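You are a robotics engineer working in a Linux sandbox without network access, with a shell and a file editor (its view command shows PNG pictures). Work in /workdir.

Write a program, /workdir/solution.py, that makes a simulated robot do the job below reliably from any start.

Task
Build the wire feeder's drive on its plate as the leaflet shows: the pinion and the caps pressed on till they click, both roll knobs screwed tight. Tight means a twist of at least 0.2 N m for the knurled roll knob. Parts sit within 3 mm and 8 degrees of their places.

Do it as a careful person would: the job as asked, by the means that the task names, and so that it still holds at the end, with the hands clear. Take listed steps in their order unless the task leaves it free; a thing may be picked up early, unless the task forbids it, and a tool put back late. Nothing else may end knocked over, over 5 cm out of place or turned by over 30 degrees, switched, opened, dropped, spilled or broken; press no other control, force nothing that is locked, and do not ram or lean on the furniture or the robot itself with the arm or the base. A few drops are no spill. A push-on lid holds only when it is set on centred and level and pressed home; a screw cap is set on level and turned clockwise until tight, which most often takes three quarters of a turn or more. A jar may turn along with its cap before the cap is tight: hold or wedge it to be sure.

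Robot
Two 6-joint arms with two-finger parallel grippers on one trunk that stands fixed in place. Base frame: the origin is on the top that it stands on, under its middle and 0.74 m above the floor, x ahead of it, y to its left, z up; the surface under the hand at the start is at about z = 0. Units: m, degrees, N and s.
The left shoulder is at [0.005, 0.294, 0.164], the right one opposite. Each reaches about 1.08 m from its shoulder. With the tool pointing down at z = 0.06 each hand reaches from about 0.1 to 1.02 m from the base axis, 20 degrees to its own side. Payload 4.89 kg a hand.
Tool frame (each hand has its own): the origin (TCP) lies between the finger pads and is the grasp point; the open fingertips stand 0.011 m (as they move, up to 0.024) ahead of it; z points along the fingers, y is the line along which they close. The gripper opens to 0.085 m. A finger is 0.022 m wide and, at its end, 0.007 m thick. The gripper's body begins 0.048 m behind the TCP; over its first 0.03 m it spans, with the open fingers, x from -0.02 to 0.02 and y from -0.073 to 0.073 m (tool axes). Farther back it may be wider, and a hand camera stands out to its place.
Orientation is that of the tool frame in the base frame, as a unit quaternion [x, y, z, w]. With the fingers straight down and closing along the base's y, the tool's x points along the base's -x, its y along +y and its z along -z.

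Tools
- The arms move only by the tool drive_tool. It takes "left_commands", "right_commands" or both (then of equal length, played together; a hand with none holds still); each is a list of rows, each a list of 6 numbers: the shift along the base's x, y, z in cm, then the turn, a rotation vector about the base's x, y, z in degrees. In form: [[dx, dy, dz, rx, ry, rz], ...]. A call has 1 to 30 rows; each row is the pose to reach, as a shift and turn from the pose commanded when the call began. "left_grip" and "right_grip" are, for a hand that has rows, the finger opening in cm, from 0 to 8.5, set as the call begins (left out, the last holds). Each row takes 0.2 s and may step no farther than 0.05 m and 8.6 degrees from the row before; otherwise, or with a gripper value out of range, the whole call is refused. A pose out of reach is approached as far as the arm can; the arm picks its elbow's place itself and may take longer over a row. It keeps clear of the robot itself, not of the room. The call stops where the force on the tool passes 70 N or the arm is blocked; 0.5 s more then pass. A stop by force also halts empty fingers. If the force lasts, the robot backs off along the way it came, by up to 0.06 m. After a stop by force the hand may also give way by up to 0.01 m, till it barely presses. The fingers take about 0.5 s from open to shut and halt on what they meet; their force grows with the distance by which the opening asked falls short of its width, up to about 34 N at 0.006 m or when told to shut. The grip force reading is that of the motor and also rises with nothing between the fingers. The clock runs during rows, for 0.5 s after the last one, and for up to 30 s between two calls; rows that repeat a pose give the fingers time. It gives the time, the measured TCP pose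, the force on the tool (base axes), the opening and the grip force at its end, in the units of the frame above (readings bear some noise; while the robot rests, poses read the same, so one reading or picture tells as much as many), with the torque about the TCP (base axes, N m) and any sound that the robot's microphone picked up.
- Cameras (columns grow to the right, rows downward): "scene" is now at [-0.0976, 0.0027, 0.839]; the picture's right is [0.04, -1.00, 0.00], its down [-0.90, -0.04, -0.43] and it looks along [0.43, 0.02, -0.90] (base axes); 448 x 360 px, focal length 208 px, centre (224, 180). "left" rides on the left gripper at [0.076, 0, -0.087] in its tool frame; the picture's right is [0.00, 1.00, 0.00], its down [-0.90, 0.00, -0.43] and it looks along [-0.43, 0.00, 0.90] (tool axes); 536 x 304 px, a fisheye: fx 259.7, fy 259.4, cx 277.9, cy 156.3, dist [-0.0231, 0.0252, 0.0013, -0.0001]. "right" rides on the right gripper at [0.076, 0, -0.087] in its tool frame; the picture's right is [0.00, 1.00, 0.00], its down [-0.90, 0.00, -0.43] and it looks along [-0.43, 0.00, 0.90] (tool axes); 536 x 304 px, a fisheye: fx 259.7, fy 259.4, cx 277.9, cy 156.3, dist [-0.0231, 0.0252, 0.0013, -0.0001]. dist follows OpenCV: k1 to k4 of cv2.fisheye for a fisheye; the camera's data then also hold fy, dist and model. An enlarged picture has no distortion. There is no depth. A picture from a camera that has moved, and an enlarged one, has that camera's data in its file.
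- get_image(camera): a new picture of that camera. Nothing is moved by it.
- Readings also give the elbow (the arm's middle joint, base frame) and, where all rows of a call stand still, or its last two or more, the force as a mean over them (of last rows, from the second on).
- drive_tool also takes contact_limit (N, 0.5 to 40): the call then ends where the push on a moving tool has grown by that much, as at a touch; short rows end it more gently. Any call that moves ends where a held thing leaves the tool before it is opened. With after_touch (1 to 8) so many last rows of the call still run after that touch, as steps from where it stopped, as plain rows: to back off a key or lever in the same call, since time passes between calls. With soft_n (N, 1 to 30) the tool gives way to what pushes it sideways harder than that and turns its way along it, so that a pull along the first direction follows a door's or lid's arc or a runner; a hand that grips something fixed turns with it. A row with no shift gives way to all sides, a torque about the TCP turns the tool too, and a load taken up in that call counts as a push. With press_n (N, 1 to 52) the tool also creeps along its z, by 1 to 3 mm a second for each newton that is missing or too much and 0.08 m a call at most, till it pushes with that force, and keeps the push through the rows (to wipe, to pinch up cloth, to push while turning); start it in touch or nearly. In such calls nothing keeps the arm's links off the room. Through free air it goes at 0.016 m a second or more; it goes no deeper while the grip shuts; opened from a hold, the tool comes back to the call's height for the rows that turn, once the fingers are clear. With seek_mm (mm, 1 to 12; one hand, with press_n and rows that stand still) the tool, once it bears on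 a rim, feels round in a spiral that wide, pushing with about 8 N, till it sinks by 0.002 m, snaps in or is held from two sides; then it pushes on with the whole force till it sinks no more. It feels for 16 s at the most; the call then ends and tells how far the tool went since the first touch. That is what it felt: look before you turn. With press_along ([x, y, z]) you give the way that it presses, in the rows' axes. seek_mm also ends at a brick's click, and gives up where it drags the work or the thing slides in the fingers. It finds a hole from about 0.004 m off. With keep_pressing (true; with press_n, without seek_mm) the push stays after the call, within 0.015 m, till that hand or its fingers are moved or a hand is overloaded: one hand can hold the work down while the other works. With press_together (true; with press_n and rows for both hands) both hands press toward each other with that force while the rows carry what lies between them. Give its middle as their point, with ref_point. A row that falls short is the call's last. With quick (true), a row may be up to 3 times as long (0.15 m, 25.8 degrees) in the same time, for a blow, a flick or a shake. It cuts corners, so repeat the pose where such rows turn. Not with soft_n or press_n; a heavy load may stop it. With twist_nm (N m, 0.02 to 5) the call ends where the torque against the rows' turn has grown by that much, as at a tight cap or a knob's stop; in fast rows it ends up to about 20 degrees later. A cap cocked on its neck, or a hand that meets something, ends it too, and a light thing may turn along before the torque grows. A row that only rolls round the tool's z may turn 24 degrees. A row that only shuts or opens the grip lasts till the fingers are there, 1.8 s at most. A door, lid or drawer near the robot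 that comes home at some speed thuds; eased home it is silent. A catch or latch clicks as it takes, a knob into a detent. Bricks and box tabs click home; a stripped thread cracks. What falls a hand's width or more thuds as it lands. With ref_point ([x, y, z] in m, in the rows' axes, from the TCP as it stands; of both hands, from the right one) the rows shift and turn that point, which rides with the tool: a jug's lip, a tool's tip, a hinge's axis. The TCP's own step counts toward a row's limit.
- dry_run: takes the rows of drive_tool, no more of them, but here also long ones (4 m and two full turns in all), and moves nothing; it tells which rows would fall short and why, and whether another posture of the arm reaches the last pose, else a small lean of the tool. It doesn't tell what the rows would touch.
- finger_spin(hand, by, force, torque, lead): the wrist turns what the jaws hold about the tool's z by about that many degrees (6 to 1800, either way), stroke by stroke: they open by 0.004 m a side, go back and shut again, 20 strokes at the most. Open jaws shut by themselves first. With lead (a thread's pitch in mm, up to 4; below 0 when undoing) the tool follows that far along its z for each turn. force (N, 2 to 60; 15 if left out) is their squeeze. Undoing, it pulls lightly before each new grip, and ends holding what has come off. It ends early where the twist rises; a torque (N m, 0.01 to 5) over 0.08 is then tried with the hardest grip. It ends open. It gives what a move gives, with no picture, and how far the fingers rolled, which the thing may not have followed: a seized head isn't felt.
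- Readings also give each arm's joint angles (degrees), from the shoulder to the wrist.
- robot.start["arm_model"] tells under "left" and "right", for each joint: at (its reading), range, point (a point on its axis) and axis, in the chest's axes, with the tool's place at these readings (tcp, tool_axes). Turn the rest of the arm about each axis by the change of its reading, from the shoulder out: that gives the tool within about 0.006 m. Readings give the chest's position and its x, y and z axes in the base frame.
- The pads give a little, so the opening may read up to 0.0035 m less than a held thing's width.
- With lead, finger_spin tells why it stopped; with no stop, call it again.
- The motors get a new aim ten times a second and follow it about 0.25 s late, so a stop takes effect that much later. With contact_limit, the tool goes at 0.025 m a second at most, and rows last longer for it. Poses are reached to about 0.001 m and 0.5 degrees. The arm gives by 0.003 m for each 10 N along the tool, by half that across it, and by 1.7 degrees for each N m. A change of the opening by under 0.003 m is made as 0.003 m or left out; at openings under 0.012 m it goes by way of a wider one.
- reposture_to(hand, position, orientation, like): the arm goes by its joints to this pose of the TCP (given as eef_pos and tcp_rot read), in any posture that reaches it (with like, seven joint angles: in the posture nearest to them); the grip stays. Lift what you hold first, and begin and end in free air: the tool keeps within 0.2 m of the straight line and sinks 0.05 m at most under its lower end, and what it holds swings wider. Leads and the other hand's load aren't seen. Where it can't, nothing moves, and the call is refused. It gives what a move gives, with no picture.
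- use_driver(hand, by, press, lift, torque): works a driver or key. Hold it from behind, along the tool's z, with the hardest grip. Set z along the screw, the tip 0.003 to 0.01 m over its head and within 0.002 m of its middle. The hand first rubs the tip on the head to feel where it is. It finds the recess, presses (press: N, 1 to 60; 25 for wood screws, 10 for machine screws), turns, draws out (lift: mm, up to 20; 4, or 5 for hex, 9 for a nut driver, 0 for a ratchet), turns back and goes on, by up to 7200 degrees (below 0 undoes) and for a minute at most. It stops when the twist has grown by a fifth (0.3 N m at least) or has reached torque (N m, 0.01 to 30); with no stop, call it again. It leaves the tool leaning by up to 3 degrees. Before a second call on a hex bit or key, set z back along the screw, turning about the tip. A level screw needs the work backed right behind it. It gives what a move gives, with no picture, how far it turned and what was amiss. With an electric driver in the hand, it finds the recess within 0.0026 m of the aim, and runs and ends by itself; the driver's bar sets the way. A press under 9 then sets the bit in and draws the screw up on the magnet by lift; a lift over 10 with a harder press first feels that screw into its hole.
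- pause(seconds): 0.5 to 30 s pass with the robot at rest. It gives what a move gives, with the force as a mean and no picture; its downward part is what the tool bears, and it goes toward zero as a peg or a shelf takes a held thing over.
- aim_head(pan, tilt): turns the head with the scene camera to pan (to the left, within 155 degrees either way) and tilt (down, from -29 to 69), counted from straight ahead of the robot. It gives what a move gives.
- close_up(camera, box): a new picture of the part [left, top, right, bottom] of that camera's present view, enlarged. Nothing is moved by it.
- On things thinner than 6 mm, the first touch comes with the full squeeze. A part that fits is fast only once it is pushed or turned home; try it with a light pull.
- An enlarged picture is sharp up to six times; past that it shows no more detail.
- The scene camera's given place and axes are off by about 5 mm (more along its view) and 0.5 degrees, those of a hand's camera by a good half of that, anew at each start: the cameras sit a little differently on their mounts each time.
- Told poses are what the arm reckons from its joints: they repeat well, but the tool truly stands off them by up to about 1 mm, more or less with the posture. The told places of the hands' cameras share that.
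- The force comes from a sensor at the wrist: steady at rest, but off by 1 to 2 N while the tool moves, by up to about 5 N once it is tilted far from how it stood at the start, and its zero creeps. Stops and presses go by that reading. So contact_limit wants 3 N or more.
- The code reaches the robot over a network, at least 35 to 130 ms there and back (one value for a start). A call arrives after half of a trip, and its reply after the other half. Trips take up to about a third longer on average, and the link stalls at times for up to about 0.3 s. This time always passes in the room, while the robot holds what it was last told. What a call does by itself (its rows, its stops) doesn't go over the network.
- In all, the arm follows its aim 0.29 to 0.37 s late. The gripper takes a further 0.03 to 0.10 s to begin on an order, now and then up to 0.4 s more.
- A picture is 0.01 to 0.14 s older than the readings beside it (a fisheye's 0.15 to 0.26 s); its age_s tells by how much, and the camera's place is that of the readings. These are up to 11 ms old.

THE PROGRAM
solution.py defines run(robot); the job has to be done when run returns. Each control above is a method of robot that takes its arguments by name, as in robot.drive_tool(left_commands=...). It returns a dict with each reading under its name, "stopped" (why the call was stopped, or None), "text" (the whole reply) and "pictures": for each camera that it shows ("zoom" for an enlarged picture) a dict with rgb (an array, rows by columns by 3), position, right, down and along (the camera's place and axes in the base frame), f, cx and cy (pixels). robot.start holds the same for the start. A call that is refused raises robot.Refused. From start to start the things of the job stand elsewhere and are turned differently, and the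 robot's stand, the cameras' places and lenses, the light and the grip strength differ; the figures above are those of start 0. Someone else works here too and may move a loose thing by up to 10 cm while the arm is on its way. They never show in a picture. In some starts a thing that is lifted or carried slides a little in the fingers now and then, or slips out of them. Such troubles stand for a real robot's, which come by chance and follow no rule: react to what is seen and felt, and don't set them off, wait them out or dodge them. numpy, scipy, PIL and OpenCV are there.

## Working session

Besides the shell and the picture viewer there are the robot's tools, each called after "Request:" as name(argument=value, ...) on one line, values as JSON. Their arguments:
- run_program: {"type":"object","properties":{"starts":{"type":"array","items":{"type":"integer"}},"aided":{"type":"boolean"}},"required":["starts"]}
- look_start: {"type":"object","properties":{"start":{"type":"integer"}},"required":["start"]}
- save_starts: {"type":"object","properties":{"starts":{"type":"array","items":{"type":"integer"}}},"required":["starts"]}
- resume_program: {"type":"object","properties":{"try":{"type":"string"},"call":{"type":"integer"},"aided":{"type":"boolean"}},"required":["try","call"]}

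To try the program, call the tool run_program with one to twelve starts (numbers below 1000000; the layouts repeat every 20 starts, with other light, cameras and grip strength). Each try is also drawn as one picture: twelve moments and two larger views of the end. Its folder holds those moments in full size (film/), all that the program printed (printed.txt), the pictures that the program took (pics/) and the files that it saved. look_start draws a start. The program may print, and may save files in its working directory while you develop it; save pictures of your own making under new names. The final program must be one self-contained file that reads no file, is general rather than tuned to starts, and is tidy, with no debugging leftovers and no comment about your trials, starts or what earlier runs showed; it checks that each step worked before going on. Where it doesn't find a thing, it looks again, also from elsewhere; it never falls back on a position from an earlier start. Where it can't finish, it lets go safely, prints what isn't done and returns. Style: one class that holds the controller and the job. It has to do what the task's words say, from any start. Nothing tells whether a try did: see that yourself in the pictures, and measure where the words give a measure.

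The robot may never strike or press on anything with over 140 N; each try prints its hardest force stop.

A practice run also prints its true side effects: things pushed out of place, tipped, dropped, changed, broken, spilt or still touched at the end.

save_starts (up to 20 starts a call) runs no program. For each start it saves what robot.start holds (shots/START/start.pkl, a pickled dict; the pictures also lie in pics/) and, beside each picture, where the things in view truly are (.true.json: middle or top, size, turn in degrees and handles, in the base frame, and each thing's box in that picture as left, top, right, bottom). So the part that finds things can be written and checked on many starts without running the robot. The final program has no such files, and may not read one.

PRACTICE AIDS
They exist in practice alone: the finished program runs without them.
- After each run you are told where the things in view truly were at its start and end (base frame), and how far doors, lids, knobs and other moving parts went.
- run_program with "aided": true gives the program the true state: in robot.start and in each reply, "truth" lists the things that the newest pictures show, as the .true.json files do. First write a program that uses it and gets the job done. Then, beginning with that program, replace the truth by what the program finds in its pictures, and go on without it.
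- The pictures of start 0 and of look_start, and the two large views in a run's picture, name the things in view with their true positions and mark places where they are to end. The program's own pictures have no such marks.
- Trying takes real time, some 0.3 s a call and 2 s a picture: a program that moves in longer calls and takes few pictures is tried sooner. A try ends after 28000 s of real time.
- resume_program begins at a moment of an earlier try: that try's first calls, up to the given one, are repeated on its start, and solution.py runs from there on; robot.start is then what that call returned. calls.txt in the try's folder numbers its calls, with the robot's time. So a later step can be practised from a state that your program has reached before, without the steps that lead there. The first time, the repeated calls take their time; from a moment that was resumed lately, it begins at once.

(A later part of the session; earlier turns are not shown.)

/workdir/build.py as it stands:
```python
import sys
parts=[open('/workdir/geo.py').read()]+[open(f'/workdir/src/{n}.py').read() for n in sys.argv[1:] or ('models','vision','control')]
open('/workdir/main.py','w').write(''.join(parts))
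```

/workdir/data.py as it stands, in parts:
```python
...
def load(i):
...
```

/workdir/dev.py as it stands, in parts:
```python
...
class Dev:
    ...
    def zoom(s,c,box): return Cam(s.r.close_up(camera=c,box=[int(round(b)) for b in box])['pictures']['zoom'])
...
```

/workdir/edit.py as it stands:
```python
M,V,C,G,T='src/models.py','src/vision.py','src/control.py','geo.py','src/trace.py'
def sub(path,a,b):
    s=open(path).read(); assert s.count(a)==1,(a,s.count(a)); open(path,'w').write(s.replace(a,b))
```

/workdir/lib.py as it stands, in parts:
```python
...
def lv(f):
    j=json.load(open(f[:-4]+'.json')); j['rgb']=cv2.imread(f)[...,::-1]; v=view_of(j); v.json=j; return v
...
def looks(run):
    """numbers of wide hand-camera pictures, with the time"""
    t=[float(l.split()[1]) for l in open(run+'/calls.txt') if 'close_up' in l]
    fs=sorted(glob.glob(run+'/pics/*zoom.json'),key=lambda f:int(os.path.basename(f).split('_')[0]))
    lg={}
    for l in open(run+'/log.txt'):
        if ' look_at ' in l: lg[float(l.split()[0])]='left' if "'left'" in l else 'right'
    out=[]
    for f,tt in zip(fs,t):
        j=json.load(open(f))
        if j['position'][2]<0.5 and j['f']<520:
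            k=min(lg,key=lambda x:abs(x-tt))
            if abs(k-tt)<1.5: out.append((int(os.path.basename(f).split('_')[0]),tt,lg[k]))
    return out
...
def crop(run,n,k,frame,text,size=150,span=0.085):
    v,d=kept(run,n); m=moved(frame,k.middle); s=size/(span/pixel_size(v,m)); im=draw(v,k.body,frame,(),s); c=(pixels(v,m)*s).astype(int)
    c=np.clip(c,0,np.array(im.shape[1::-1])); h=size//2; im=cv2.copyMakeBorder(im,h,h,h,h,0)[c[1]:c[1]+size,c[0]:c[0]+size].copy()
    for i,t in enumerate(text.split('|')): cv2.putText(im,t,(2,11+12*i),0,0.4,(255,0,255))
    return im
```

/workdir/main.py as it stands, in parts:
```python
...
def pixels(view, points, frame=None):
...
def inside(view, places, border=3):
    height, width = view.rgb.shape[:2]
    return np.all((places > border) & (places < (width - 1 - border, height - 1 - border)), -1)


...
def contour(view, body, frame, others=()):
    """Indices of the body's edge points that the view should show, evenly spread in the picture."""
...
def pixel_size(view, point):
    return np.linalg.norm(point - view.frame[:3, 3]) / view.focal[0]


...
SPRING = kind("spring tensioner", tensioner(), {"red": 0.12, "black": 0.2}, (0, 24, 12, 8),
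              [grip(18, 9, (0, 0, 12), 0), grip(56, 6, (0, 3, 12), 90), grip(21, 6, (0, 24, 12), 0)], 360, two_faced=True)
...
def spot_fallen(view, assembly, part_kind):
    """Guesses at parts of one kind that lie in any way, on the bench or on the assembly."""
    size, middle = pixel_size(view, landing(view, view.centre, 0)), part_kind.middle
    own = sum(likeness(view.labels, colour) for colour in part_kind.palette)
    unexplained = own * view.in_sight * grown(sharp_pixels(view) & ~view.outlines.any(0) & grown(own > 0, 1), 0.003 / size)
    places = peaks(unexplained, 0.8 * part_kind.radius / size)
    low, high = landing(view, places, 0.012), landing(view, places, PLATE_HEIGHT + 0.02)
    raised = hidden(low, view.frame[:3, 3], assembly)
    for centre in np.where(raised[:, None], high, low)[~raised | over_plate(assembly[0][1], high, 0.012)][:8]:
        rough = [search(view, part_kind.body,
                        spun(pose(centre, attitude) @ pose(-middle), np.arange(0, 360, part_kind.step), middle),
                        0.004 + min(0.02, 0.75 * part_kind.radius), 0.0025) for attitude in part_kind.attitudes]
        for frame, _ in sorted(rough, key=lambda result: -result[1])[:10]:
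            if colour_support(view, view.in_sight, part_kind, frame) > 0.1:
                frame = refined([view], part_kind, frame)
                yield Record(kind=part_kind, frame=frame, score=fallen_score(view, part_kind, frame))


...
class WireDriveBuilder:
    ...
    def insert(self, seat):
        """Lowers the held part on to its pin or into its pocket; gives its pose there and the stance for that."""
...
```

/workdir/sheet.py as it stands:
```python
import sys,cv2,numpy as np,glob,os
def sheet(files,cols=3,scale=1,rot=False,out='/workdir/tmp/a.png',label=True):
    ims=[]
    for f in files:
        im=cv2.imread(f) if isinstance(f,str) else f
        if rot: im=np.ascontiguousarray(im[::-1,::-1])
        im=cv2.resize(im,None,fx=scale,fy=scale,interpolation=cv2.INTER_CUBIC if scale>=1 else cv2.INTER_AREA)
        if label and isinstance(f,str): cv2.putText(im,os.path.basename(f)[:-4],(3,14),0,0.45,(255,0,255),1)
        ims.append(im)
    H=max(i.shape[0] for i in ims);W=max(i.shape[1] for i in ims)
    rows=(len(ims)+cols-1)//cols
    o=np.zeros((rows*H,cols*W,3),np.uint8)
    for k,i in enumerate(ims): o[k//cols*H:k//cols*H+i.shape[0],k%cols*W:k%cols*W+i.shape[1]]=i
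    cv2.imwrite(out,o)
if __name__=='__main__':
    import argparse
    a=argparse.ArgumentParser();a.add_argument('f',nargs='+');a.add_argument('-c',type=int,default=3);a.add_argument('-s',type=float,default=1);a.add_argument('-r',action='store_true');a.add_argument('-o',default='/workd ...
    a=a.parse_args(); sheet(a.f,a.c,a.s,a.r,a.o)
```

```bash
cd /workdir && cat > tmp/side3.py <<'EOF'
import pickle,numpy as np,collections
R=pickle.load(open('tmp/side2.pkl','rb'))
top=lambda x,n:list(np.argsort(-x)[:n])
ms={'s10':lambda a:top(a[:,0],10),'s8+A4':lambda a:top(a[:,0],8)+top(a[:,0]*a[:,3],4),'s8+A^.5 6':lambda a:top(a[:,0],8)+top(a[:,0]*a[:,3]**.5,6),'s10+A5':lambda a:top(a[:,0],10)+top(a[:,0]*a[:,3],5),
'A^.3 10':lambda a:top(a[:,0]*a[:,3]**.3,10),'A^.3 14':lambda a:top(a[:,0]*a[:,3]**.3,14),'n^.5 14':lambda a:top(a[:,0]*a[:,1]**.5,14),'n^.75 14':lambda a:top(a[:,0]*a[:,1]**.75,14),'n 14':lambda a:top(a[:,0]*a[:,1],14),'A^.5 14':lambda a:top(a[:,0]*a[:,3]**.5,14)}
for name,m in ms.items():
    loss=collections.defaultdict(list)
    for run,n,k,t,a in R:
        if a[:,4].max()>0.5: loss[k].append(a[:,4].max()-a[m(a),4].max())
    print(name,{k[:12]:'%d/%d'%(sum(x>0.07 for x in v),len(v)) for k,v in loss.items() if max(v)>0.07})
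print({k:len(a) for _,_,k,_,a in R})
EOF
python tmp/side3.py
```

```text
s10 {'spring tensi': '12/29', 'outlet guide': '1/8', 'centre guide': '2/24'}
s8+A4 {'spring tensi': '3/29', 'centre guide': '4/24'}
s8+A^.5 6 {'spring tensi': '2/29', 'centre guide': '4/24'}
s10+A5 {'spring tensi': '3/29', 'centre guide': '2/24'}
A^.3 10 {'spring tensi': '2/29', 'centre guide': '4/24'}
A^.3 14 {'spring tensi': '1/29', 'centre guide': '3/24'}
n^.5 14 {'spring tensi': '3/29', 'centre guide': '2/24'}
n^.75 14 {'spring tensi': '1/29', 'centre guide': '2/24'}
n 14 {'spring tensi': '1/29', 'centre guide': '3/24'}
A^.5 14 {'centre guide': '3/24'}
{'right pressure arm': 186, 'spring tensioner': 77, 'feed roll': 6, 'roll knob': 11, 'inlet guide': 134, 'pivot cap': 11, 'outlet guide': 134, 'motor pinion': 11, 'centre guide': 68, 'roll gear': 6}
```

```bash
cd /workdir && cat > tmp/e.py <<'EOF'
import sys; sys.path.insert(0,'/workdir')
from edit import *
sub(V,'''        for frame, _ in sorted(rough, key=lambda result: -result[1])[:10]:
''','''        # A part seen end on has few edges, and these agree with a picture all too easily.
        rough.sort(key=lambda result: -result[1] * len(contour(view, part_kind.body, result[0])) ** 0.75)
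        for frame, _ in rough[:14]:
''')
EOF
python tmp/e.py && python build.py && rm -rf tmp/exc/* && time PYTHONPATH=$PYTHONPATH:. timeout 570 python tmp/ex.py '035_start403' '035_start401' '034_start316' '034_start336'| cut -c1-200; grep -n -A14 "spare_place (\[471.0" runs/035_start400/log.txt | tail -3 >/dev/null; grep -n -B14 "does not go on" runs/035_start400/log.txt | cut -c1-200
```

```text
false [] 1
false single [0]
035_start403 22 spring tensioner 0.88 [np.float64(0.77), np.float64(0.82)] [ 0.9 -0.4  0.5] 108.0 180 0.012
035_start403 47 spring tensioner 0.14 [np.float64(-0.01), np.float64(0.08)] [-0.9  0.4  0.6] 89.0 90 0.028
035_start403 51 spring tensioner 0.78 [np.float64(0.67), np.float64(0.42)] [-1.4  0.5  0.1] 88.0 90 0.028
035_start401 16 spring tensioner 0.73 [np.float64(0.62), np.float64(0.64)] [0.5 0.1 0.4] 84.0 90 0.01
20 real
106- 343.4   608     locate aim o38 q 0.66 shift [0.0, -1.4, -1.1] yaw 0.0 tilt 0.2 truth ([1.3, 2.1, -0.3], 5, np.float64(0.5))
107- 343.4   608   aim ([379.9, 81.9, 98.4, 0.2, -0.3], 4.1)
108- 348.8   614   feel_down (3.6, 0.018)
109- 351.0   617   call ('drive_tool', 10, '', None, None, [380.2, 81.7, 101.8], [-2.1, 1.4, 9.0], 0.018)
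110- 353.2   620     locate aim o39 q 0.61 shift [-0.0, 0.3, -2.0] yaw -0.0 tilt 0.2 truth ([2.3, 1.7, 0.7], 5, np.float64(-0.5))
111- 353.2   620   aim ([381.2, 81.8, 98.3, 0.3, -0.3], 4.1)
112- 358.4   626   feel_down (6.5, 0.018)
113- 375.9   648   call ('drive_tool', 10, '', None, None, [376.8, 83.6, 101.1], [12.3, -11.6, 0.9], 0.018)
114- 378.1   651   call ('drive_tool', 10, '', None, None, [376.9, 83.5, 100.9], [8.3, -10.8, 9.8], 0.018)
115- 380.6   656     locate aim o40 q 0.61 shift [0.0, -0.5, -0.2] yaw -0.0 tilt 0.4 truth ([3.4, 1.5, -1.6], 5, np.float64(-0.3))
116- 380.6   656   aim ([382.0, 82.2, 98.4, 0.2, -0.3], 4.2)
117- 384.5   660   feel_down (8.5, 0.018)
118- 402.4   683   call ('drive_tool', 10, '', None, None, [378.0, 81.9, 101.2], [7.4, 4.1, 6.5], 0.018)
119- 404.6   686   call ('drive_tool', 10, '', None, None, [378.0, 82.0, 101.0], [5.7, 2.5, 12.0], 0.018)
120: 405.7   688   !! insert RuntimeError it does not go on to its place
real	2m33.839s
user	5m1.519s
sys	0m1.518s
```

```bash
cd /workdir && rm -f tmp/a.png; cat > tmp/v.py <<'EOF'
from lib import *
R=pickle.load(open('tmp/ex.pkl','rb')); ims=[]
for r in R:
    if r['run'].endswith('403') and r['n1'] in (22,47,51):
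        ims.append(np.vstack([crop(r['run'],n,SPRING,r['frame'],str(n),330,0.1) for n in (r['n1'],r['n2'])]))
cv2.imwrite('tmp/a.png',np.hstack(ims))
EOF
PYTHONPATH=$PYTHONPATH:. python tmp/v.py; grep -n -A12 "spare_place (\[443.4" runs/035_start403/log.txt | cut -c1-150
```

```text
134: 509.9   972   spare_place ([443.4, -354.1, 39.3, -40.0, 45.0], 76.5)
135- 519.2   986   feel_down (4.2, 0.0239)
136- 521.9   990   set_aside [443.0, -353.9, 83.7, -40.2, 45.1]
137- 526.3  1003   observe ('o47', 19, 'guesses', [-0.01, -0.04, -0.04, -0.05], 'ODD', [('axle cap', [320.7, -337.3, 7.0], 'tilt', 0.0, 'score', 0.91,
138- 526.3  1003   look_at ('right', [456.1, -364.3, 29.3], [446.0, -365.3, 180.5, 7.9, -11.9], True) cpu 5.4
139- 534.4  1025   observe ('o48', 18, 'guesses', [0.08, 0.03, 0.01], 'ODD', [('axle cap', [320.4, -337.8, 7.0], 'tilt', 0.0, 'score', 0.9, 'truth', (
140- 534.4  1025   look_at ('right', [456.1, -364.3, 29.3], [544.6, -351.2, 157.8, 8.4, -44.9], True) cpu 9.9
141- 534.4  1025   examine none cpu 15.6
142- 548.5  1052   observe ('o49', 19, 'guesses', [0.53, 0.53, 0.44, 0.28], 'ODD', [('axle cap', [320.5, -334.8, 7.0], 'tilt', 0.0, 'score', 0.8, 'tru
143- 548.5  1052   survey (19, []) cpu 9.2
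144- 561.5  1069   observe ('o50', 19, 'guesses', [0.78, 0.66, 0.36, 0.27], 'ODD', [('spring tensioner', [462.2, -355.3, 12.2], 'tilt', 86.2, 'score',
145- 561.5  1069   look_at ('right', [472.7, -373.3, 12.5], [466.5, -457.9, 161.0, 86.3, 12.1], True) cpu 5.4
146- 573.9  1087   observe ('o51', 19, 'guesses', [0.64, 0.61, 0.33, 0.14], 'ODD', [('spring tensioner', [464.4, -381.7, 12.6], 'tilt', 85.6, 'score',
```

View /workdir/tmp/a.png

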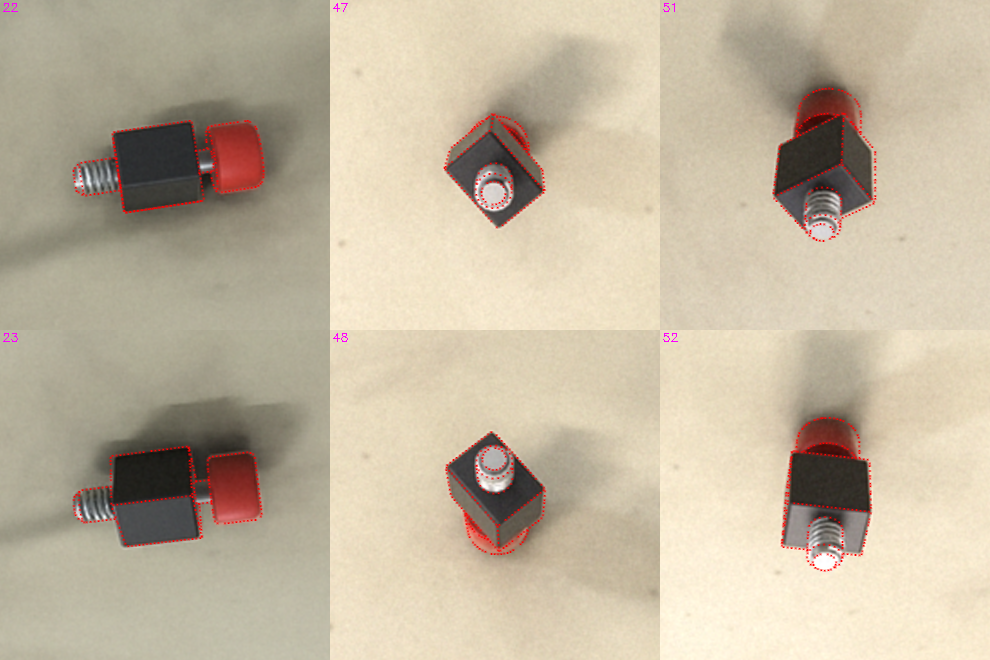

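```bash
cd /workdir && python build.py && cp main.py solution.py && mkdir -p old/v8 && cp -r src geo.py main.py old/v8/ && python -c "import ast;ast.parse(open('solution.py').read())" && (python -m pyflakes solution.py 2>/dev/null; true) && df -h /workdir | tail -1
```

```text
/dev/vda        252G   12G   70G  14% /
```

Request:
run_program(starts=[1000,1001,1002,1003,1004,1005,1006,1007,1008,1009])

```text
start 1000: the program ran to its end; ended at 1572 s after 698 calls; force stops 0; side effects: none; picture: runs/036_start1000/film.png
truly, at the start (base frame, m): centre wire guide middle [0.281, -0.168, 0.014], turned -69.0 degrees; inlet wire guide middle [0.253, 0.177, 0.013], turned -120.0 degrees; outlet wire guide middle [0.177, -0.149, 0.013], turned -67.0 degrees; roll gear middle [0.207, 0.044, 0.005], turned -103.0 degrees; grooved feed roll middle [0.325, 0.233, 0.007], turned -78.0 degrees; plain pressure roll middle [0.345, 0.319, 0.007], turned -105.0 degrees; left pressure arm middle [0.379, 0.144, 0.017], turned -64.0 degrees; spring tensioner middle [0.331, 0.443, 0.012], turned -95.0 degrees; roll gear middle [0.341, -0.147, 0.005], turned -117.0 degrees; grooved feed roll middle [0.35, -0.235, 0.007], turned -75.0 degrees; plain pressure roll middle [0.358, -0.303, 0.007], turned -104.0 degrees; right pressure arm middle [0.457, -0.227, 0.017], turned -65.0 degrees; spring tensioner middle [0.464, -0.421, 0.012], turned -98.0 degrees; motor pinion middle [0.182, 0.129, 0.011], turned -85.0 degrees; knurled roll knob middle [0.177, 0.229, 0.009], turned -103.0 degrees; axle cap middle [0.438, 0.329, 0.007], turned -67.0 degrees
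truly, at the end (base frame, m): centre wire guide middle [0.31, 0.0, 0.08], turned -90.0 degrees; inlet wire guide middle [0.31, 0.072, 0.079], turned -90.0 degrees; outlet wire guide middle [0.31, -0.073, 0.079], turned 90.0 degrees; roll gear middle [0.29, 0.038, 0.071], turned 166.0 degrees; grooved feed roll middle [0.29, -0.038, 0.083], turned -70.0 degrees; plain pressure roll middle [0.33, -0.039, 0.083], turned -113.0 degrees; left pressure arm middle [0.345, 0.05, 0.083], turned -90.0 degrees; spring tensioner middle [0.383, 0.082, 0.078], turned -90.0 degrees; roll gear middle [0.29, -0.038, 0.071], turned -99.0 degrees; grooved feed roll middle [0.29, 0.038, 0.083], turned 7.0 degrees; plain pressure roll middle [0.33, 0.038, 0.083], turned -105.0 degrees; right pressure arm middle [0.345, -0.05, 0.083], turned -90.0 degrees; spring tensioner middle [0.383, -0.082, 0.078], turned -90.0 degrees; motor pinion middle [0.268, 0.0, 0.077], turned -92.0 degrees; knurled roll knob middle [0.29, -0.038, 0.099], turned -151.0 degrees; axle cap middle [0.33, -0.038, 0.098], turned -122.0 degrees
right pressure arm: it is no longer where it was seen
The wire drive is built.

start 1001: the program ran to its end; ended at 1510 s after 648 calls; force stops 0; side effects: none; picture: runs/036_start1001/film.png
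truly, at the start (base frame, m): centre wire guide middle [0.273, -0.168, 0.014], turned -107.0 degrees; inlet wire guide middle [0.217, 0.223, 0.013], turned -60.0 degrees; outlet wire guide middle [0.142, -0.219, 0.013], turned -123.0 degrees; roll gear middle [0.42, 0.121, 0.005], turned -68.0 degrees; grooved feed roll middle [0.333, 0.238, 0.007], turned -88.0 degrees; plain pressure roll middle [0.315, 0.317, 0.007], turned -95.0 degrees; left pressure arm middle [0.425, 0.212, 0.017], turned -112.0 degrees; spring tensioner middle [0.363, 0.425, 0.012], turned -54.0 degrees; roll gear middle [0.345, -0.16, 0.005], turned -100.0 degrees; grooved feed roll middle [0.354, -0.257, 0.007], turned -89.0 degrees; plain pressure roll middle [0.359, -0.336, 0.007], turned -127.0 degrees; right pressure arm middle [0.435, -0.239, 0.017], turned -84.0 degrees; spring tensioner middle [0.466, -0.395, 0.012], turned -121.0 degrees; motor pinion middle [0.328, 0.145, 0.011], turned -59.0 degrees; knurled roll knob middle [0.256, 0.297, 0.009], turned -65.0 degrees; axle cap middle [0.419, 0.297, 0.007], turned -95.0 degrees
truly, at the end (base frame, m): centre wire guide middle [0.31, 0.0, 0.08], turned -90.0 degrees; inlet wire guide middle [0.31, 0.072, 0.079], turned -90.0 degrees; outlet wire guide middle [0.31, -0.073, 0.079], turned 90.0 degrees; roll gear middle [0.29, -0.039, 0.071], turned -155.0 degrees; grooved feed roll middle [0.29, -0.038, 0.083], turned -166.0 degrees; plain pressure roll middle [0.33, -0.039, 0.083], turned -103.0 degrees; left pressure arm middle [0.345, 0.05, 0.083], turned -90.0 degrees; spring tensioner middle [0.383, -0.082, 0.078], turned -90.0 degrees; roll gear middle [0.29, 0.038, 0.071], turned -73.0 degrees; grooved feed roll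 middle [0.29, 0.038, 0.083], turned -7.0 degrees; plain pressure roll middle [0.33, 0.037, 0.083], turned -119.0 degrees; right pressure arm middle [0.346, -0.05, 0.083], turned -90.0 degrees; spring tensioner middle [0.383, 0.082, 0.078], turned -90.0 degrees; motor pinion middle [0.268, 0.0, 0.077], turned -46.0 degrees; knurled roll knob middle [0.29, -0.038, 0.099], turned -142.0 degrees; axle cap middle [0.33, -0.038, 0.098], turned -145.0 degrees
The wire drive is built.

start 1002: the program ran to its end; ended at 1908 s after 779 calls; force stops 0; side effects: none; picture: runs/036_start1002/film.png
truly, at the start (base frame, m): centre wire guide middle [0.243, -0.256, 0.014], turned -71.0 degrees; inlet wire guide middle [0.342, 0.037, 0.013], turned -101.0 degrees; outlet wire guide middle [0.214, -0.39, 0.013], turned -80.0 degrees; roll gear middle [0.427, 0.021, 0.005], turned -106.0 degrees; grooved feed roll middle [0.353, 0.144, 0.007], turned -119.0 degrees; plain pressure roll middle [0.346, 0.216, 0.007], turned -104.0 degrees; left pressure arm middle [0.447, 0.128, 0.017], turned -102.0 degrees; spring tensioner middle [0.484, 0.268, 0.012], turned -59.0 degrees; roll gear middle [0.337, -0.263, 0.005], turned -99.0 degrees; grooved feed roll middle [0.349, -0.327, 0.007], turned -96.0 degrees; plain pressure roll middle [0.331, -0.407, 0.007], turned -56.0 degrees; right pressure arm middle [0.427, -0.315, 0.017], turned -112.0 degrees; spring tensioner middle [0.357, -0.507, 0.012], turned -124.0 degrees; motor pinion middle [0.186, 0.018, 0.011], turned -77.0 degrees; knurled roll knob middle [0.171, 0.117, 0.009], turned -53.0 degrees; axle cap middle [0.452, 0.215, 0.007], turned -106.0 degrees
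truly, at the end (base frame, m): centre wire guide middle [0.31, -0.1, 0.08], turned -90.0 degrees; inlet wire guide middle [0.31, -0.028, 0.079], turned -90.0 degrees; outlet wire guide middle [0.31, -0.173, 0.079], turned 90.0 degrees; roll gear middle [0.29, -0.138, 0.071], turned -58.0 degrees; grooved feed roll middle [0.29, -0.138, 0.083], turned -11.0 degrees; plain pressure roll middle [0.331, -0.138, 0.083], turned -92.0 degrees; left pressure arm middle [0.345, -0.05, 0.083], turned -90.0 degrees; spring tensioner middle [0.383, -0.018, 0.078], turned -90.0 degrees; roll gear middle [0.29, -0.062, 0.071], turned -72.0 degrees; grooved feed roll middle [0.29, -0.062, 0.083], turned 3.0 degrees; plain pressure roll middle [0.33, -0.062, 0.083], turned -28.0 degrees; right pressure arm middle [0.346, -0.15, 0.083], turned -90.0 degrees; spring tensioner middle [0.383, -0.182, 0.078], turned -90.0 degrees; motor pinion middle [0.268, -0.1, 0.077], turned -102.0 degrees; knurled roll knob middle [0.29, -0.138, 0.099], turned -85.0 degrees; axle cap middle [0.33, -0.138, 0.098], turned -146.0 degrees
motor pinion: it slipped out of the fingers
right pressure arm: it slipped out of the fingers
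The wire drive is built.

start 1003: the program ran to its end; ended at 1696 s after 745 calls; force stops 0; side effects: none; picture: runs/036_start1003/film.png
truly, at the start (base frame, m): centre wire guide middle [0.206, -0.108, 0.014], turned -86.0 degrees; inlet wire guide middle [0.144, 0.212, 0.013], turned -91.0 degrees; outlet wire guide middle [0.167, -0.187, 0.013], turned -74.0 degrees; roll gear middle [0.34, 0.122, 0.005], turned -109.0 degrees; grooved feed roll middle [0.338, 0.257, 0.007], turned -108.0 degrees; plain pressure roll middle [0.201, 0.308, 0.007], turned -68.0 degrees; left pressure arm middle [0.428, 0.209, 0.017], turned -89.0 degrees; spring tensioner middle [0.456, 0.404, 0.012], turned -89.0 degrees; roll gear middle [0.323, -0.207, 0.005], turned -66.0 degrees; grooved feed roll middle [0.422, -0.133, 0.007], turned -98.0 degrees; plain pressure roll middle [0.21, -0.349, 0.007], turned -104.0 degrees; right pressure arm middle [0.433, -0.235, 0.017], turned -86.0 degrees; spring tensioner middle [0.376, -0.374, 0.012], turned -114.0 degrees; motor pinion middle [0.199, 0.123, 0.011], turned -110.0 degrees; knurled roll knob middle [0.345, 0.314, 0.009], turned -82.0 degrees; axle cap middle [0.287, 0.351, 0.007], turned -112.0 degrees
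truly, at the end (base frame, m): centre wire guide middle [0.31, 0.0, 0.08], turned -90.0 degrees; inlet wire guide middle [0.31, 0.072, 0.079], turned -90.0 degrees; outlet wire guide middle [0.31, -0.073, 0.079], turned 90.0 degrees; roll gear middle [0.29, 0.038, 0.071], turned -132.0 degrees; grooved feed roll middle [0.29, -0.038, 0.083], turned -11.0 degrees; plain pressure roll middle [0.331, -0.039, 0.083], turned 154.0 degrees; left pressure arm middle [0.345, 0.05, 0.083], turned -90.0 degrees; spring tensioner middle [0.383, -0.082, 0.078], turned -90.0 degrees; roll gear middle [0.29, -0.038, 0.071], turned 4.0 degrees; grooved feed roll middle [0.29, 0.038, 0.083], turned 10.0 degrees; plain pressure roll middle [0.329, 0.038, 0.083], turned -146.0 degrees; right pressure arm middle [0.346, -0.05, 0.083], turned -89.0 degrees; spring tensioner middle [0.383, 0.082, 0.078], turned -90.0 degrees; motor pinion middle [0.268, 0.0, 0.077], turned -118.0 degrees; knurled roll knob middle [0.29, -0.038, 0.099], turned -161.0 degrees; axle cap middle [0.331, -0.039, 0.098], turned -178.0 degrees
left roll gear: it is not in the fingers
left pressure roll: it slipped out of the fingers
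The wire drive is built.

start 1004: the program ran to its end; ended at 1737 s after 777 calls; force stops 0; side effects: none; picture: runs/036_start1004/film.png
truly, at the start (base frame, m): centre wire guide middle [0.303, -0.209, 0.014], turned -100.0 degrees; inlet wire guide middle [0.224, 0.187, 0.013], turned -112.0 degrees; outlet wire guide middle [0.216, -0.182, 0.013], turned -103.0 degrees; roll gear middle [0.334, 0.176, 0.005], turned -93.0 degrees; grooved feed roll middle [0.353, 0.27, 0.007], turned -93.0 degrees; plain pressure roll middle [0.356, 0.337, 0.007], turned -96.0 degrees; left pressure arm middle [0.44, 0.246, 0.017], turned -89.0 degrees; spring tensioner middle [0.456, 0.397, 0.012], turned -62.0 degrees; roll gear middle [0.421, -0.053, 0.005], turned -116.0 degrees; grooved feed roll middle [0.349, -0.259, 0.007], turned -91.0 degrees; plain pressure roll middle [0.328, -0.323, 0.007], turned -84.0 degrees; right pressure arm middle [0.426, -0.242, 0.017], turned -82.0 degrees; spring tensioner middle [0.343, -0.4, 0.012], turned -71.0 degrees; motor pinion middle [0.175, 0.118, 0.011], turned -122.0 degrees; knurled roll knob middle [0.214, 0.242, 0.009], turned -60.0 degrees; axle cap middle [0.298, 0.311, 0.007], turned -56.0 degrees
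truly, at the end (base frame, m): centre wire guide middle [0.31, 0.0, 0.08], turned -90.0 degrees; inlet wire guide middle [0.31, 0.072, 0.079], turned -90.0 degrees; outlet wire guide middle [0.31, -0.072, 0.079], turned 90.0 degrees; roll gear middle [0.29, -0.038, 0.071], turned -146.0 degrees; grooved feed roll middle [0.29, -0.038, 0.083], turned -5.0 degrees; plain pressure roll middle [0.33, -0.038, 0.083], turned -104.0 degrees; left pressure arm middle [0.345, 0.05, 0.083], turned -90.0 degrees; spring tensioner middle [0.383, -0.082, 0.078], turned -90.0 degrees; roll gear middle [0.29, 0.038, 0.071], turned 152.0 degrees; grooved feed roll middle [0.29, 0.038, 0.083], turned -3.0 degrees; plain pressure roll middle [0.331, 0.038, 0.083], turned -164.0 degrees; right pressure arm middle [0.346, -0.05, 0.083], turned -89.0 degrees; spring tensioner middle [0.383, 0.082, 0.078], turned -90.0 degrees; motor pinion middle [0.268, 0.0, 0.077], turned -126.0 degrees; knurled roll knob middle [0.29, -0.038, 0.099], turned -131.0 degrees; axle cap middle [0.331, -0.038, 0.098], turned -113.0 degrees
right roll gear: it slipped out of the fingers
left pressure arm: it is no longer where it was seen
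left pressure roll: it slipped out of the fingers
The wire drive is built.

start 1005: the program ran to its end; ended at 1356 s after 595 calls; force stops 0; side effects: none; picture: runs/036_start1005/film.png
truly, at the start (base frame, m): centre wire guide middle [0.168, -0.114, 0.014], turned -102.0 degrees; inlet wire guide middle [0.265, 0.26, 0.013], turned -52.0 degrees; outlet wire guide middle [0.154, -0.169, 0.013], turned -94.0 degrees; roll gear middle [0.328, 0.146, 0.005], turned -97.0 degrees; grooved feed roll middle [0.325, 0.238, 0.007], turned -102.0 degrees; plain pressure roll middle [0.348, 0.329, 0.007], turned -70.0 degrees; left pressure arm middle [0.411, 0.223, 0.017], turned -103.0 degrees; spring tensioner middle [0.378, 0.382, 0.012], turned -86.0 degrees; roll gear middle [0.208, -0.051, 0.005], turned -81.0 degrees; grooved feed roll middle [0.343, -0.232, 0.007], turned -86.0 degrees; plain pressure roll middle [0.362, -0.312, 0.007], turned -80.0 degrees; right pressure arm middle [0.413, -0.194, 0.017], turned -94.0 degrees; spring tensioner middle [0.475, -0.417, 0.012], turned -91.0 degrees; motor pinion middle [0.149, 0.15, 0.011], turned -69.0 degrees; knurled roll knob middle [0.17, 0.283, 0.009], turned -118.0 degrees; axle cap middle [0.482, 0.327, 0.007], turned -104.0 degrees
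truly, at the end (base frame, m): centre wire guide middle [0.31, 0.0, 0.08], turned -90.0 degrees; inlet wire guide middle [0.31, 0.072, 0.079], turned -90.0 degrees; outlet wire guide middle [0.31, -0.073, 0.083], turned 92.0 degrees; roll gear middle [0.29, -0.038, 0.071], turned -104.0 degrees; grooved feed roll middle [0.29, -0.038, 0.083], turned -1.0 degrees; plain pressure roll middle [0.33, -0.038, 0.083], turned -77.0 degrees; left pressure arm middle [0.345, 0.05, 0.083], turned -90.0 degrees; spring tensioner middle [0.383, -0.082, 0.078], turned -90.0 degrees; roll gear middle [0.29, 0.038, 0.071], turned -172.0 degrees; grooved feed roll middle [0.29, 0.038, 0.083], turned -95.0 degrees; plain pressure roll middle [0.33, 0.038, 0.083], turned -82.0 degrees; right pressure arm middle [0.346, -0.05, 0.083], turned -89.0 degrees; spring tensioner middle [0.383, 0.082, 0.078], turned -90.0 degrees; motor pinion middle [0.268, 0.0, 0.077], turned -76.0 degrees; knurled roll knob middle [0.29, -0.038, 0.099], turned -173.0 degrees; axle cap middle [0.331, -0.038, 0.098], turned -158.0 degrees
The wire drive is built.

start 1006: the program ran to its end; ended at 1345 s after 582 calls; force stops 0; side effects: none; picture: runs/036_start1006/film.png
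truly, at the start (base frame, m): centre wire guide middle [0.166, -0.113, 0.014], turned -69.0 degrees; inlet wire guide middle [0.238, 0.224, 0.013], turned -77.0 degrees; outlet wire guide middle [0.22, -0.287, 0.013], turned -76.0 degrees; roll gear middle [0.362, 0.18, 0.005], turned -94.0 degrees; grooved feed roll middle [0.318, 0.26, 0.007], turned -72.0 degrees; plain pressure roll middle [0.324, 0.34, 0.007], turned -61.0 degrees; left pressure arm middle [0.458, 0.159, 0.017], turned -97.0 degrees; spring tensioner middle [0.389, 0.419, 0.012], turned -109.0 degrees; roll gear middle [0.332, -0.187, 0.005], turned -67.0 degrees; grooved feed roll middle [0.321, -0.253, 0.007], turned -99.0 degrees; plain pressure roll middle [0.323, -0.322, 0.007], turned -99.0 degrees; right pressure arm middle [0.411, -0.204, 0.017], turned -107.0 degrees; spring tensioner middle [0.335, -0.389, 0.012], turned -96.0 degrees; motor pinion middle [0.185, 0.156, 0.011], turned -69.0 degrees; knurled roll knob middle [0.19, 0.34, 0.009], turned -86.0 degrees; axle cap middle [0.548, 0.208, 0.007], turned -81.0 degrees
truly, at the end (base frame, m): centre wire guide middle [0.31, 0.0, 0.08], turned -90.0 degrees; inlet wire guide middle [0.31, 0.072, 0.079], turned -90.0 degrees; outlet wire guide middle [0.31, -0.072, 0.079], turned 90.0 degrees; roll gear middle [0.29, -0.038, 0.071], turned -153.0 degrees; grooved feed roll middle [0.29, -0.038, 0.083], turned 28.0 degrees; plain pressure roll middle [0.33, -0.039, 0.083], turned -69.0 degrees; left pressure arm middle [0.345, 0.05, 0.083], turned -90.0 degrees; spring tensioner middle [0.383, -0.082, 0.078], turned -90.0 degrees; roll gear middle [0.29, 0.038, 0.071], turned -10.0 degrees; grooved feed roll middle [0.29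, 0.038, 0.083], turned -107.0 degrees; plain pressure roll middle [0.33, 0.038, 0.083], turned 90.0 degrees; right pressure arm middle [0.345, -0.051, 0.083], turned -89.0 degrees; spring tensioner middle [0.383, 0.082, 0.078], turned -90.0 degrees; motor pinion middle [0.268, 0.0, 0.077], turned -76.0 degrees; knurled roll knob middle [0.29, -0.038, 0.099], turned -114.0 degrees; axle cap middle [0.33, -0.039, 0.098], turned -46.0 degrees
The wire drive is built.

start 1007: the program ran to its end; ended at 1496 s after 706 calls; force stops 0; side effects: none; picture: runs/036_start1007/film.png
truly, at the start (base frame, m): centre wire guide middle [0.237, -0.164, 0.014], turned -61.0 degrees; inlet wire guide middle [0.18, 0.159, 0.013], turned -83.0 degrees; outlet wire guide middle [0.177, -0.263, 0.013], turned -52.0 degrees; roll gear middle [0.329, 0.138, 0.005], turned -93.0 degrees; grooved feed roll middle [0.345, 0.228, 0.007], turned -91.0 degrees; plain pressure roll middle [0.35, 0.335, 0.007], turned -82.0 degrees; left pressure arm middle [0.411, 0.224, 0.017], turned -88.0 degrees; spring tensioner middle [0.432, 0.377, 0.012], turned -71.0 degrees; roll gear middle [0.309, -0.164, 0.005], turned -82.0 degrees; grooved feed roll middle [0.446, -0.123, 0.007], turned -122.0 degrees; plain pressure roll middle [0.355, -0.315, 0.007], turned -97.0 degrees; right pressure arm middle [0.423, -0.221, 0.017], turned -96.0 degrees; spring tensioner middle [0.431, -0.407, 0.012], turned -89.0 degrees; motor pinion middle [0.203, 0.066, 0.011], turned -118.0 degrees; knurled roll knob middle [0.156, 0.325, 0.009], turned -79.0 degrees; axle cap middle [0.293, 0.197, 0.007], turned -67.0 degrees
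truly, at the end (base frame, m): centre wire guide middle [0.31, 0.0, 0.08], turned 90.0 degrees; inlet wire guide middle [0.31, 0.072, 0.079], turned -90.0 degrees; outlet wire guide middle [0.31, -0.072, 0.079], turned 90.0 degrees; roll gear middle [0.29, 0.038, 0.071], turned -104.0 degrees; grooved feed roll middle [0.29, -0.038, 0.083], turned -168.0 degrees; plain pressure roll middle [0.33, -0.038, 0.083], turned -91.0 degrees; left pressure arm middle [0.345, 0.05, 0.083], turned -90.0 degrees; spring tensioner middle [0.383, -0.082, 0.078], turned -90.0 degrees; roll gear middle [0.29, -0.038, 0.071], turned -34.0 degrees; grooved feed roll middle [0.29, 0.038, 0.083], turned -44.0 degrees; plain pressure roll middle [0.331, 0.038, 0.083], turned -88.0 degrees; right pressure arm middle [0.346, -0.05, 0.083], turned -90.0 degrees; spring tensioner middle [0.383, 0.082, 0.078], turned -90.0 degrees; motor pinion middle [0.268, 0.0, 0.077], turned -148.0 degrees; knurled roll knob middle [0.29, -0.038, 0.099], turned -148.0 degrees; axle cap middle [0.33, 0.038, 0.098], turned -84.0 degrees
outlet guide: it slipped out of the fingers
right spring tensioner: it does not go on to its place
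The wire drive is built.

start 1008: the program ran to its end; ended at 1524 s after 683 calls; force stops 0; side effects: none; picture: runs/036_start1008/film.png
truly, at the start (base frame, m): centre wire guide middle [0.139, -0.07, 0.014], turned -127.0 degrees; inlet wire guide middle [0.172, 0.165, 0.013], turned -54.0 degrees; outlet wire guide middle [0.142, -0.125, 0.013], turned -80.0 degrees; roll gear middle [0.438, 0.045, 0.005], turned -101.0 degrees; grooved feed roll middle [0.332, 0.24, 0.007], turned -89.0 degrees; plain pressure roll middle [0.339, 0.312, 0.007], turned -66.0 degrees; left pressure arm middle [0.44, 0.22, 0.017], turned -110.0 degrees; spring tensioner middle [0.401, 0.408, 0.012], turned -116.0 degrees; roll gear middle [0.211, -0.141, 0.005], turned -124.0 degrees; grooved feed roll middle [0.319, -0.247, 0.007], turned -119.0 degrees; plain pressure roll middle [0.333, -0.338, 0.007], turned -109.0 degrees; right pressure arm middle [0.436, -0.111, 0.017], turned -127.0 degrees; spring tensioner middle [0.379, -0.419, 0.012], turned -59.0 degrees; motor pinion middle [0.325, 0.143, 0.011], turned -63.0 degrees; knurled roll knob middle [0.252, 0.304, 0.009], turned -117.0 degrees; axle cap middle [0.408, 0.302, 0.007], turned -105.0 degrees
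truly, at the end (base frame, m): centre wire guide middle [0.31, 0.0, 0.08], turned -90.0 degrees; inlet wire guide middle [0.31, 0.072, 0.079], turned -90.0 degrees; outlet wire guide middle [0.31, -0.073, 0.079], turned 90.0 degrees; roll gear middle [0.29, -0.038, 0.071], turned -17.0 degrees; grooved feed roll middle [0.29, -0.039, 0.083], turned -138.0 degrees; plain pressure roll middle [0.33, -0.038, 0.083], turned -65.0 degrees; left pressure arm middle [0.346, 0.05, 0.083], turned -90.0 degrees; spring tensioner middle [0.383, -0.082, 0.078], turned -90.0 degrees; roll gear middle [0.29, 0.038, 0.071], turned -89.0 degrees; grooved feed roll middle [0.29, 0.038, 0.083], turned -126.0 degrees; plain pressure roll middle [0.33, 0.038, 0.083], turned -101.0 degrees; right pressure arm middle [0.345, -0.05, 0.083], turned -90.0 degrees; spring tensioner middle [0.383, 0.082, 0.078], turned -90.0 degrees; motor pinion middle [0.268, 0.0, 0.077], turned -39.0 degrees; knurled roll knob middle [0.29, -0.038, 0.099], turned 67.0 degrees; axle cap middle [0.33, 0.038, 0.098], turned -143.0 degrees
centre guide: it slipped out of the fingers
right feed roll: it is caught on something
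The wire drive is built.

start 1009: the program ran to its end; ended at 1448 s after 629 calls; force stops 0; side effects: none; picture: runs/036_start1009/film.png
truly, at the start (base frame, m): centre wire guide middle [0.218, -0.203, 0.014], turned -54.0 degrees; inlet wire guide middle [0.307, 0.232, 0.013], turned -60.0 degrees; outlet wire guide middle [0.336, -0.179, 0.013], turned -102.0 degrees; roll gear middle [0.452, 0.07, 0.005], turned -109.0 degrees; grooved feed roll middle [0.359, 0.241, 0.007], turned -94.0 degrees; plain pressure roll middle [0.353, 0.312, 0.007], turned -99.0 degrees; left pressure arm middle [0.45, 0.23, 0.017], turned -113.0 degrees; spring tensioner middle [0.499, 0.316, 0.012], turned -113.0 degrees; roll gear middle [0.474, -0.076, 0.005], turned -111.0 degrees; grooved feed roll middle [0.33, -0.253, 0.007], turned -125.0 degrees; plain pressure roll middle [0.332, -0.324, 0.007], turned -99.0 degrees; right pressure arm middle [0.444, -0.159, 0.017], turned -88.0 degrees; spring tensioner middle [0.474, -0.299, 0.012], turned -76.0 degrees; motor pinion middle [0.171, 0.155, 0.011], turned -99.0 degrees; knurled roll knob middle [0.244, 0.337, 0.009], turned -127.0 degrees; axle cap middle [0.299, 0.332, 0.007], turned -81.0 degrees
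truly, at the end (base frame, m): centre wire guide middle [0.31, 0.0, 0.08], turned 90.0 degrees; inlet wire guide middle [0.31, 0.072, 0.079], turned -90.0 degrees; outlet wire guide middle [0.31, -0.073, 0.079], turned 90.0 degrees; roll gear middle [0.29, -0.038, 0.071], turned -34.0 degrees; grooved feed roll middle [0.29, -0.038, 0.083], turned -175.0 degrees; plain pressure roll middle [0.331, -0.038, 0.083], turned -107.0 degrees; left pressure arm middle [0.345, 0.05, 0.083], turned -90.0 degrees; spring tensioner middle [0.383, -0.082, 0.078], turned -90.0 degrees; roll gear middle [0.29, 0.038, 0.071], turned -64.0 degrees; grooved feed roll middle [0.29, 0.038, 0.083], turned 137.0 degrees; plain pressure roll middle [0.33, 0.038, 0.083], turned -91.0 degrees; right pressure arm middle [0.346, -0.05, 0.083], turned -90.0 degrees; spring tensioner middle [0.383, 0.082, 0.078], turned -90.0 degrees; motor pinion middle [0.268, 0.0, 0.077], turned -106.0 degrees; knurled roll knob middle [0.29, -0.038, 0.099], turned 179.0 degrees; axle cap middle [0.331, -0.038, 0.098], turned -136.0 degrees
left roll gear: it is not in the fingers
The wire drive is built.
```

```bash
cd /workdir && r=runs/036_start1005; ls $r $r/film; ls $r/pics | wc -l; head -c 600 $r/calls.txt; echo; awk '$2>255 && $2<420' $r/calls.txt | cut -c1-110 | head -90
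```

```text
runs/036_start1005:
calls.txt
film
film.png
pics
printed.txt
solution.py

runs/036_start1005/film:
00_0s.png
01_49s.png
02_87s.png
03_136s.png
04_199s.png
05_279s.png
06_433s.png
07_602s.png
08_821s.png
09_1002s.png
10_1174s.png
11_1356s.png
242
1 2.3 s drive_tool
2 5.0 s drive_tool
3 5.0 s close_up
4 11.6 s drive_tool
5 11.6 s close_up
6 15.5 s drive_tool
7 15.6 s close_up
8 20.2 s drive_tool
9 20.2 s close_up
10 24.9 s drive_tool
11 25.0 s close_up
12 30.5 s drive_tool
13 35.2 s drive_tool
14 35.3 s close_up
15 39.2 s drive_tool
16 39.3 s close_up
17 44.0 s drive_tool
18 44.0 s close_up
19 48.7 s drive_tool
20 48.7 s close_up
21 54.3 s drive_tool
22 54.4 s close_up
23 56.4 s close_up
24 58.0 s close_up
25 59.5 s close_up
26 61.5 s close_up
27 63.5 s close_up
28 64.9 s close_up
29 66.1 s close_up
30 68.3 s close_up
31 70.5 s dry_run

140 256.4 s drive_tool
141 256.4 s close_up
142 257.6 s drive_tool
143 258.6 s drive_tool
144 259.7 s drive_tool
145 261.4 s drive_tool
146 262.9 s drive_tool
147 264.3 s drive_tool
148 265.4 s drive_tool
149 265.5 s close_up
150 270.4 s drive_tool
151 270.5 s dry_run
152 274.0 s drive_tool
153 274.1 s close_up
154 276.4 s dry_run
155 279.1 s drive_tool
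156 279.2 s close_up
157 281.0 s drive_tool
158 284.3 s drive_tool
159 285.8 s drive_tool
160 287.1 s drive_tool
161 287.1 s dry_run
162 289.8 s drive_tool
163 292.2 s drive_tool
164 292.2 s close_up
165 293.4 s drive_tool
166 295.1 s drive_tool
167 297.0 s drive_tool
168 298.3 s drive_tool
169 300.0 s drive_tool
170 300.1 s close_up
171 300.2 s dry_run
172 303.7 s drive_tool
173 303.8 s close_up
174 307.6 s dry_run
175 310.1 s drive_tool
176 310.2 s close_up
177 311.5 s drive_tool
178 314.8 s drive_tool
179 316.2 s drive_tool
180 317.5 s drive_tool
181 317.6 s dry_run
182 320.5 s drive_tool
183 321.8 s drive_tool
184 321.8 s close_up
185 323.0 s drive_tool
186 326.7 s drive_tool
187 328.4 s drive_tool
188 329.6 s drive_tool
189 330.7 s drive_tool
190 330.8 s close_up
191 335.6 s drive_tool
192 335.7 s dry_run
193 339.2 s drive_tool
194 339.2 s close_up
195 342.9 s dry_run
196 345.4 s drive_tool
197 345.4 s close_up
198 347.3 s drive_tool
199 350.6 s drive_tool
200 352.1 s drive_tool
201 353.4 s drive_tool
202 353.4 s dry_run
203 356.1 s drive_tool
204 357.3 s drive_tool
205 357.4 s close_up
206 358.6 s drive_tool
207 359.7 s drive_tool
208 360.8 s drive_tool
209 364.4 s drive_tool
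210 365.7 s drive_tool
211 367.0 s drive_tool
212 368.8 s drive_tool
213 368.8 s close_up
214 369.1 s dry_run
215 373.6 s drive_tool
216 373.6 s close_up
217 375.3 s dry_run
218 377.8 s drive_tool
219 377.9 s close_up
220 379.7 s drive_tool
221 383.0 s drive_tool
222 384.5 s drive_tool
223 385.8 s drive_tool
224 385.8 s dry_run
225 390.9 s drive_tool
226 392.9 s drive_tool
227 393.0 s close_up
228 394.2 s drive_tool
229 395.8 s drive_tool
```

View /workdir/runs/036_start1005/film.png

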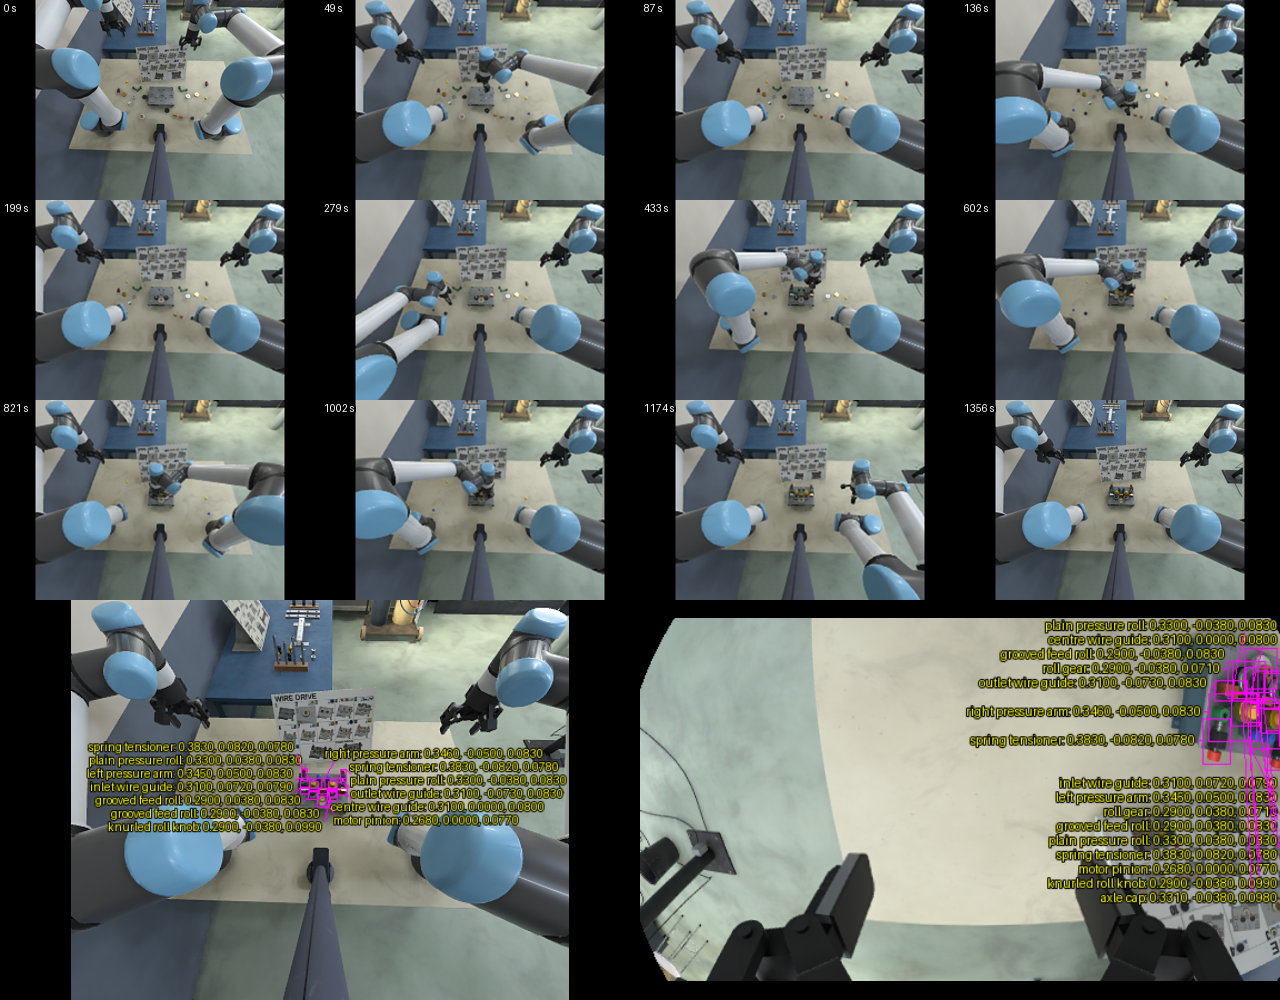

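```bash
cd /workdir && rm -f tmp/a.png; cat > tmp/v.py <<'EOF'
from lib import *
run='runs/036_start1005'
t=[l.split()[:2] for l in open(run+'/calls.txt') if 'close_up' in l]
fs=sorted(glob.glob(run+'/pics/*zoom.json'),key=lambda f:int(os.path.basename(f).split('_')[0]))
P=np.array([0.31,-0.075,0.08]); ims=[]
for f,(c,tt) in zip(fs,t):
    v=lv(f[:-5]+'.png'); p=pixels(v,P)
    if float(tt)>190 and v.frame[2,3]<0.5 and inside(v,p,40) and v.focal[0]>520:
        h=int(0.03/pixel_size(v,P)); im=cv2.copyMakeBorder(np.ascontiguousarray(v.rgb[...,::-1]),h,h,h,h,0); x,y=p.astype(int)
        im=cv2.resize(im[y:y+2*h,x:x+2*h],(210,210),interpolation=cv2.INTER_CUBIC); cv2.putText(im,'%s %s'%(c,tt),(2,12),0,0.45,(255,0,255)); ims.append(im)
print(len(ims)); ims=ims[:30]; ims+=[ims[0]*0]*(-len(ims)%6)
cv2.imwrite('tmp/a.png',np.vstack([np.hstack(ims[i:i+6]) for i in range(0,len(ims),6)]))
EOF
PYTHONPATH=$PYTHONPATH:. python tmp/v.py
```

```text
11
```

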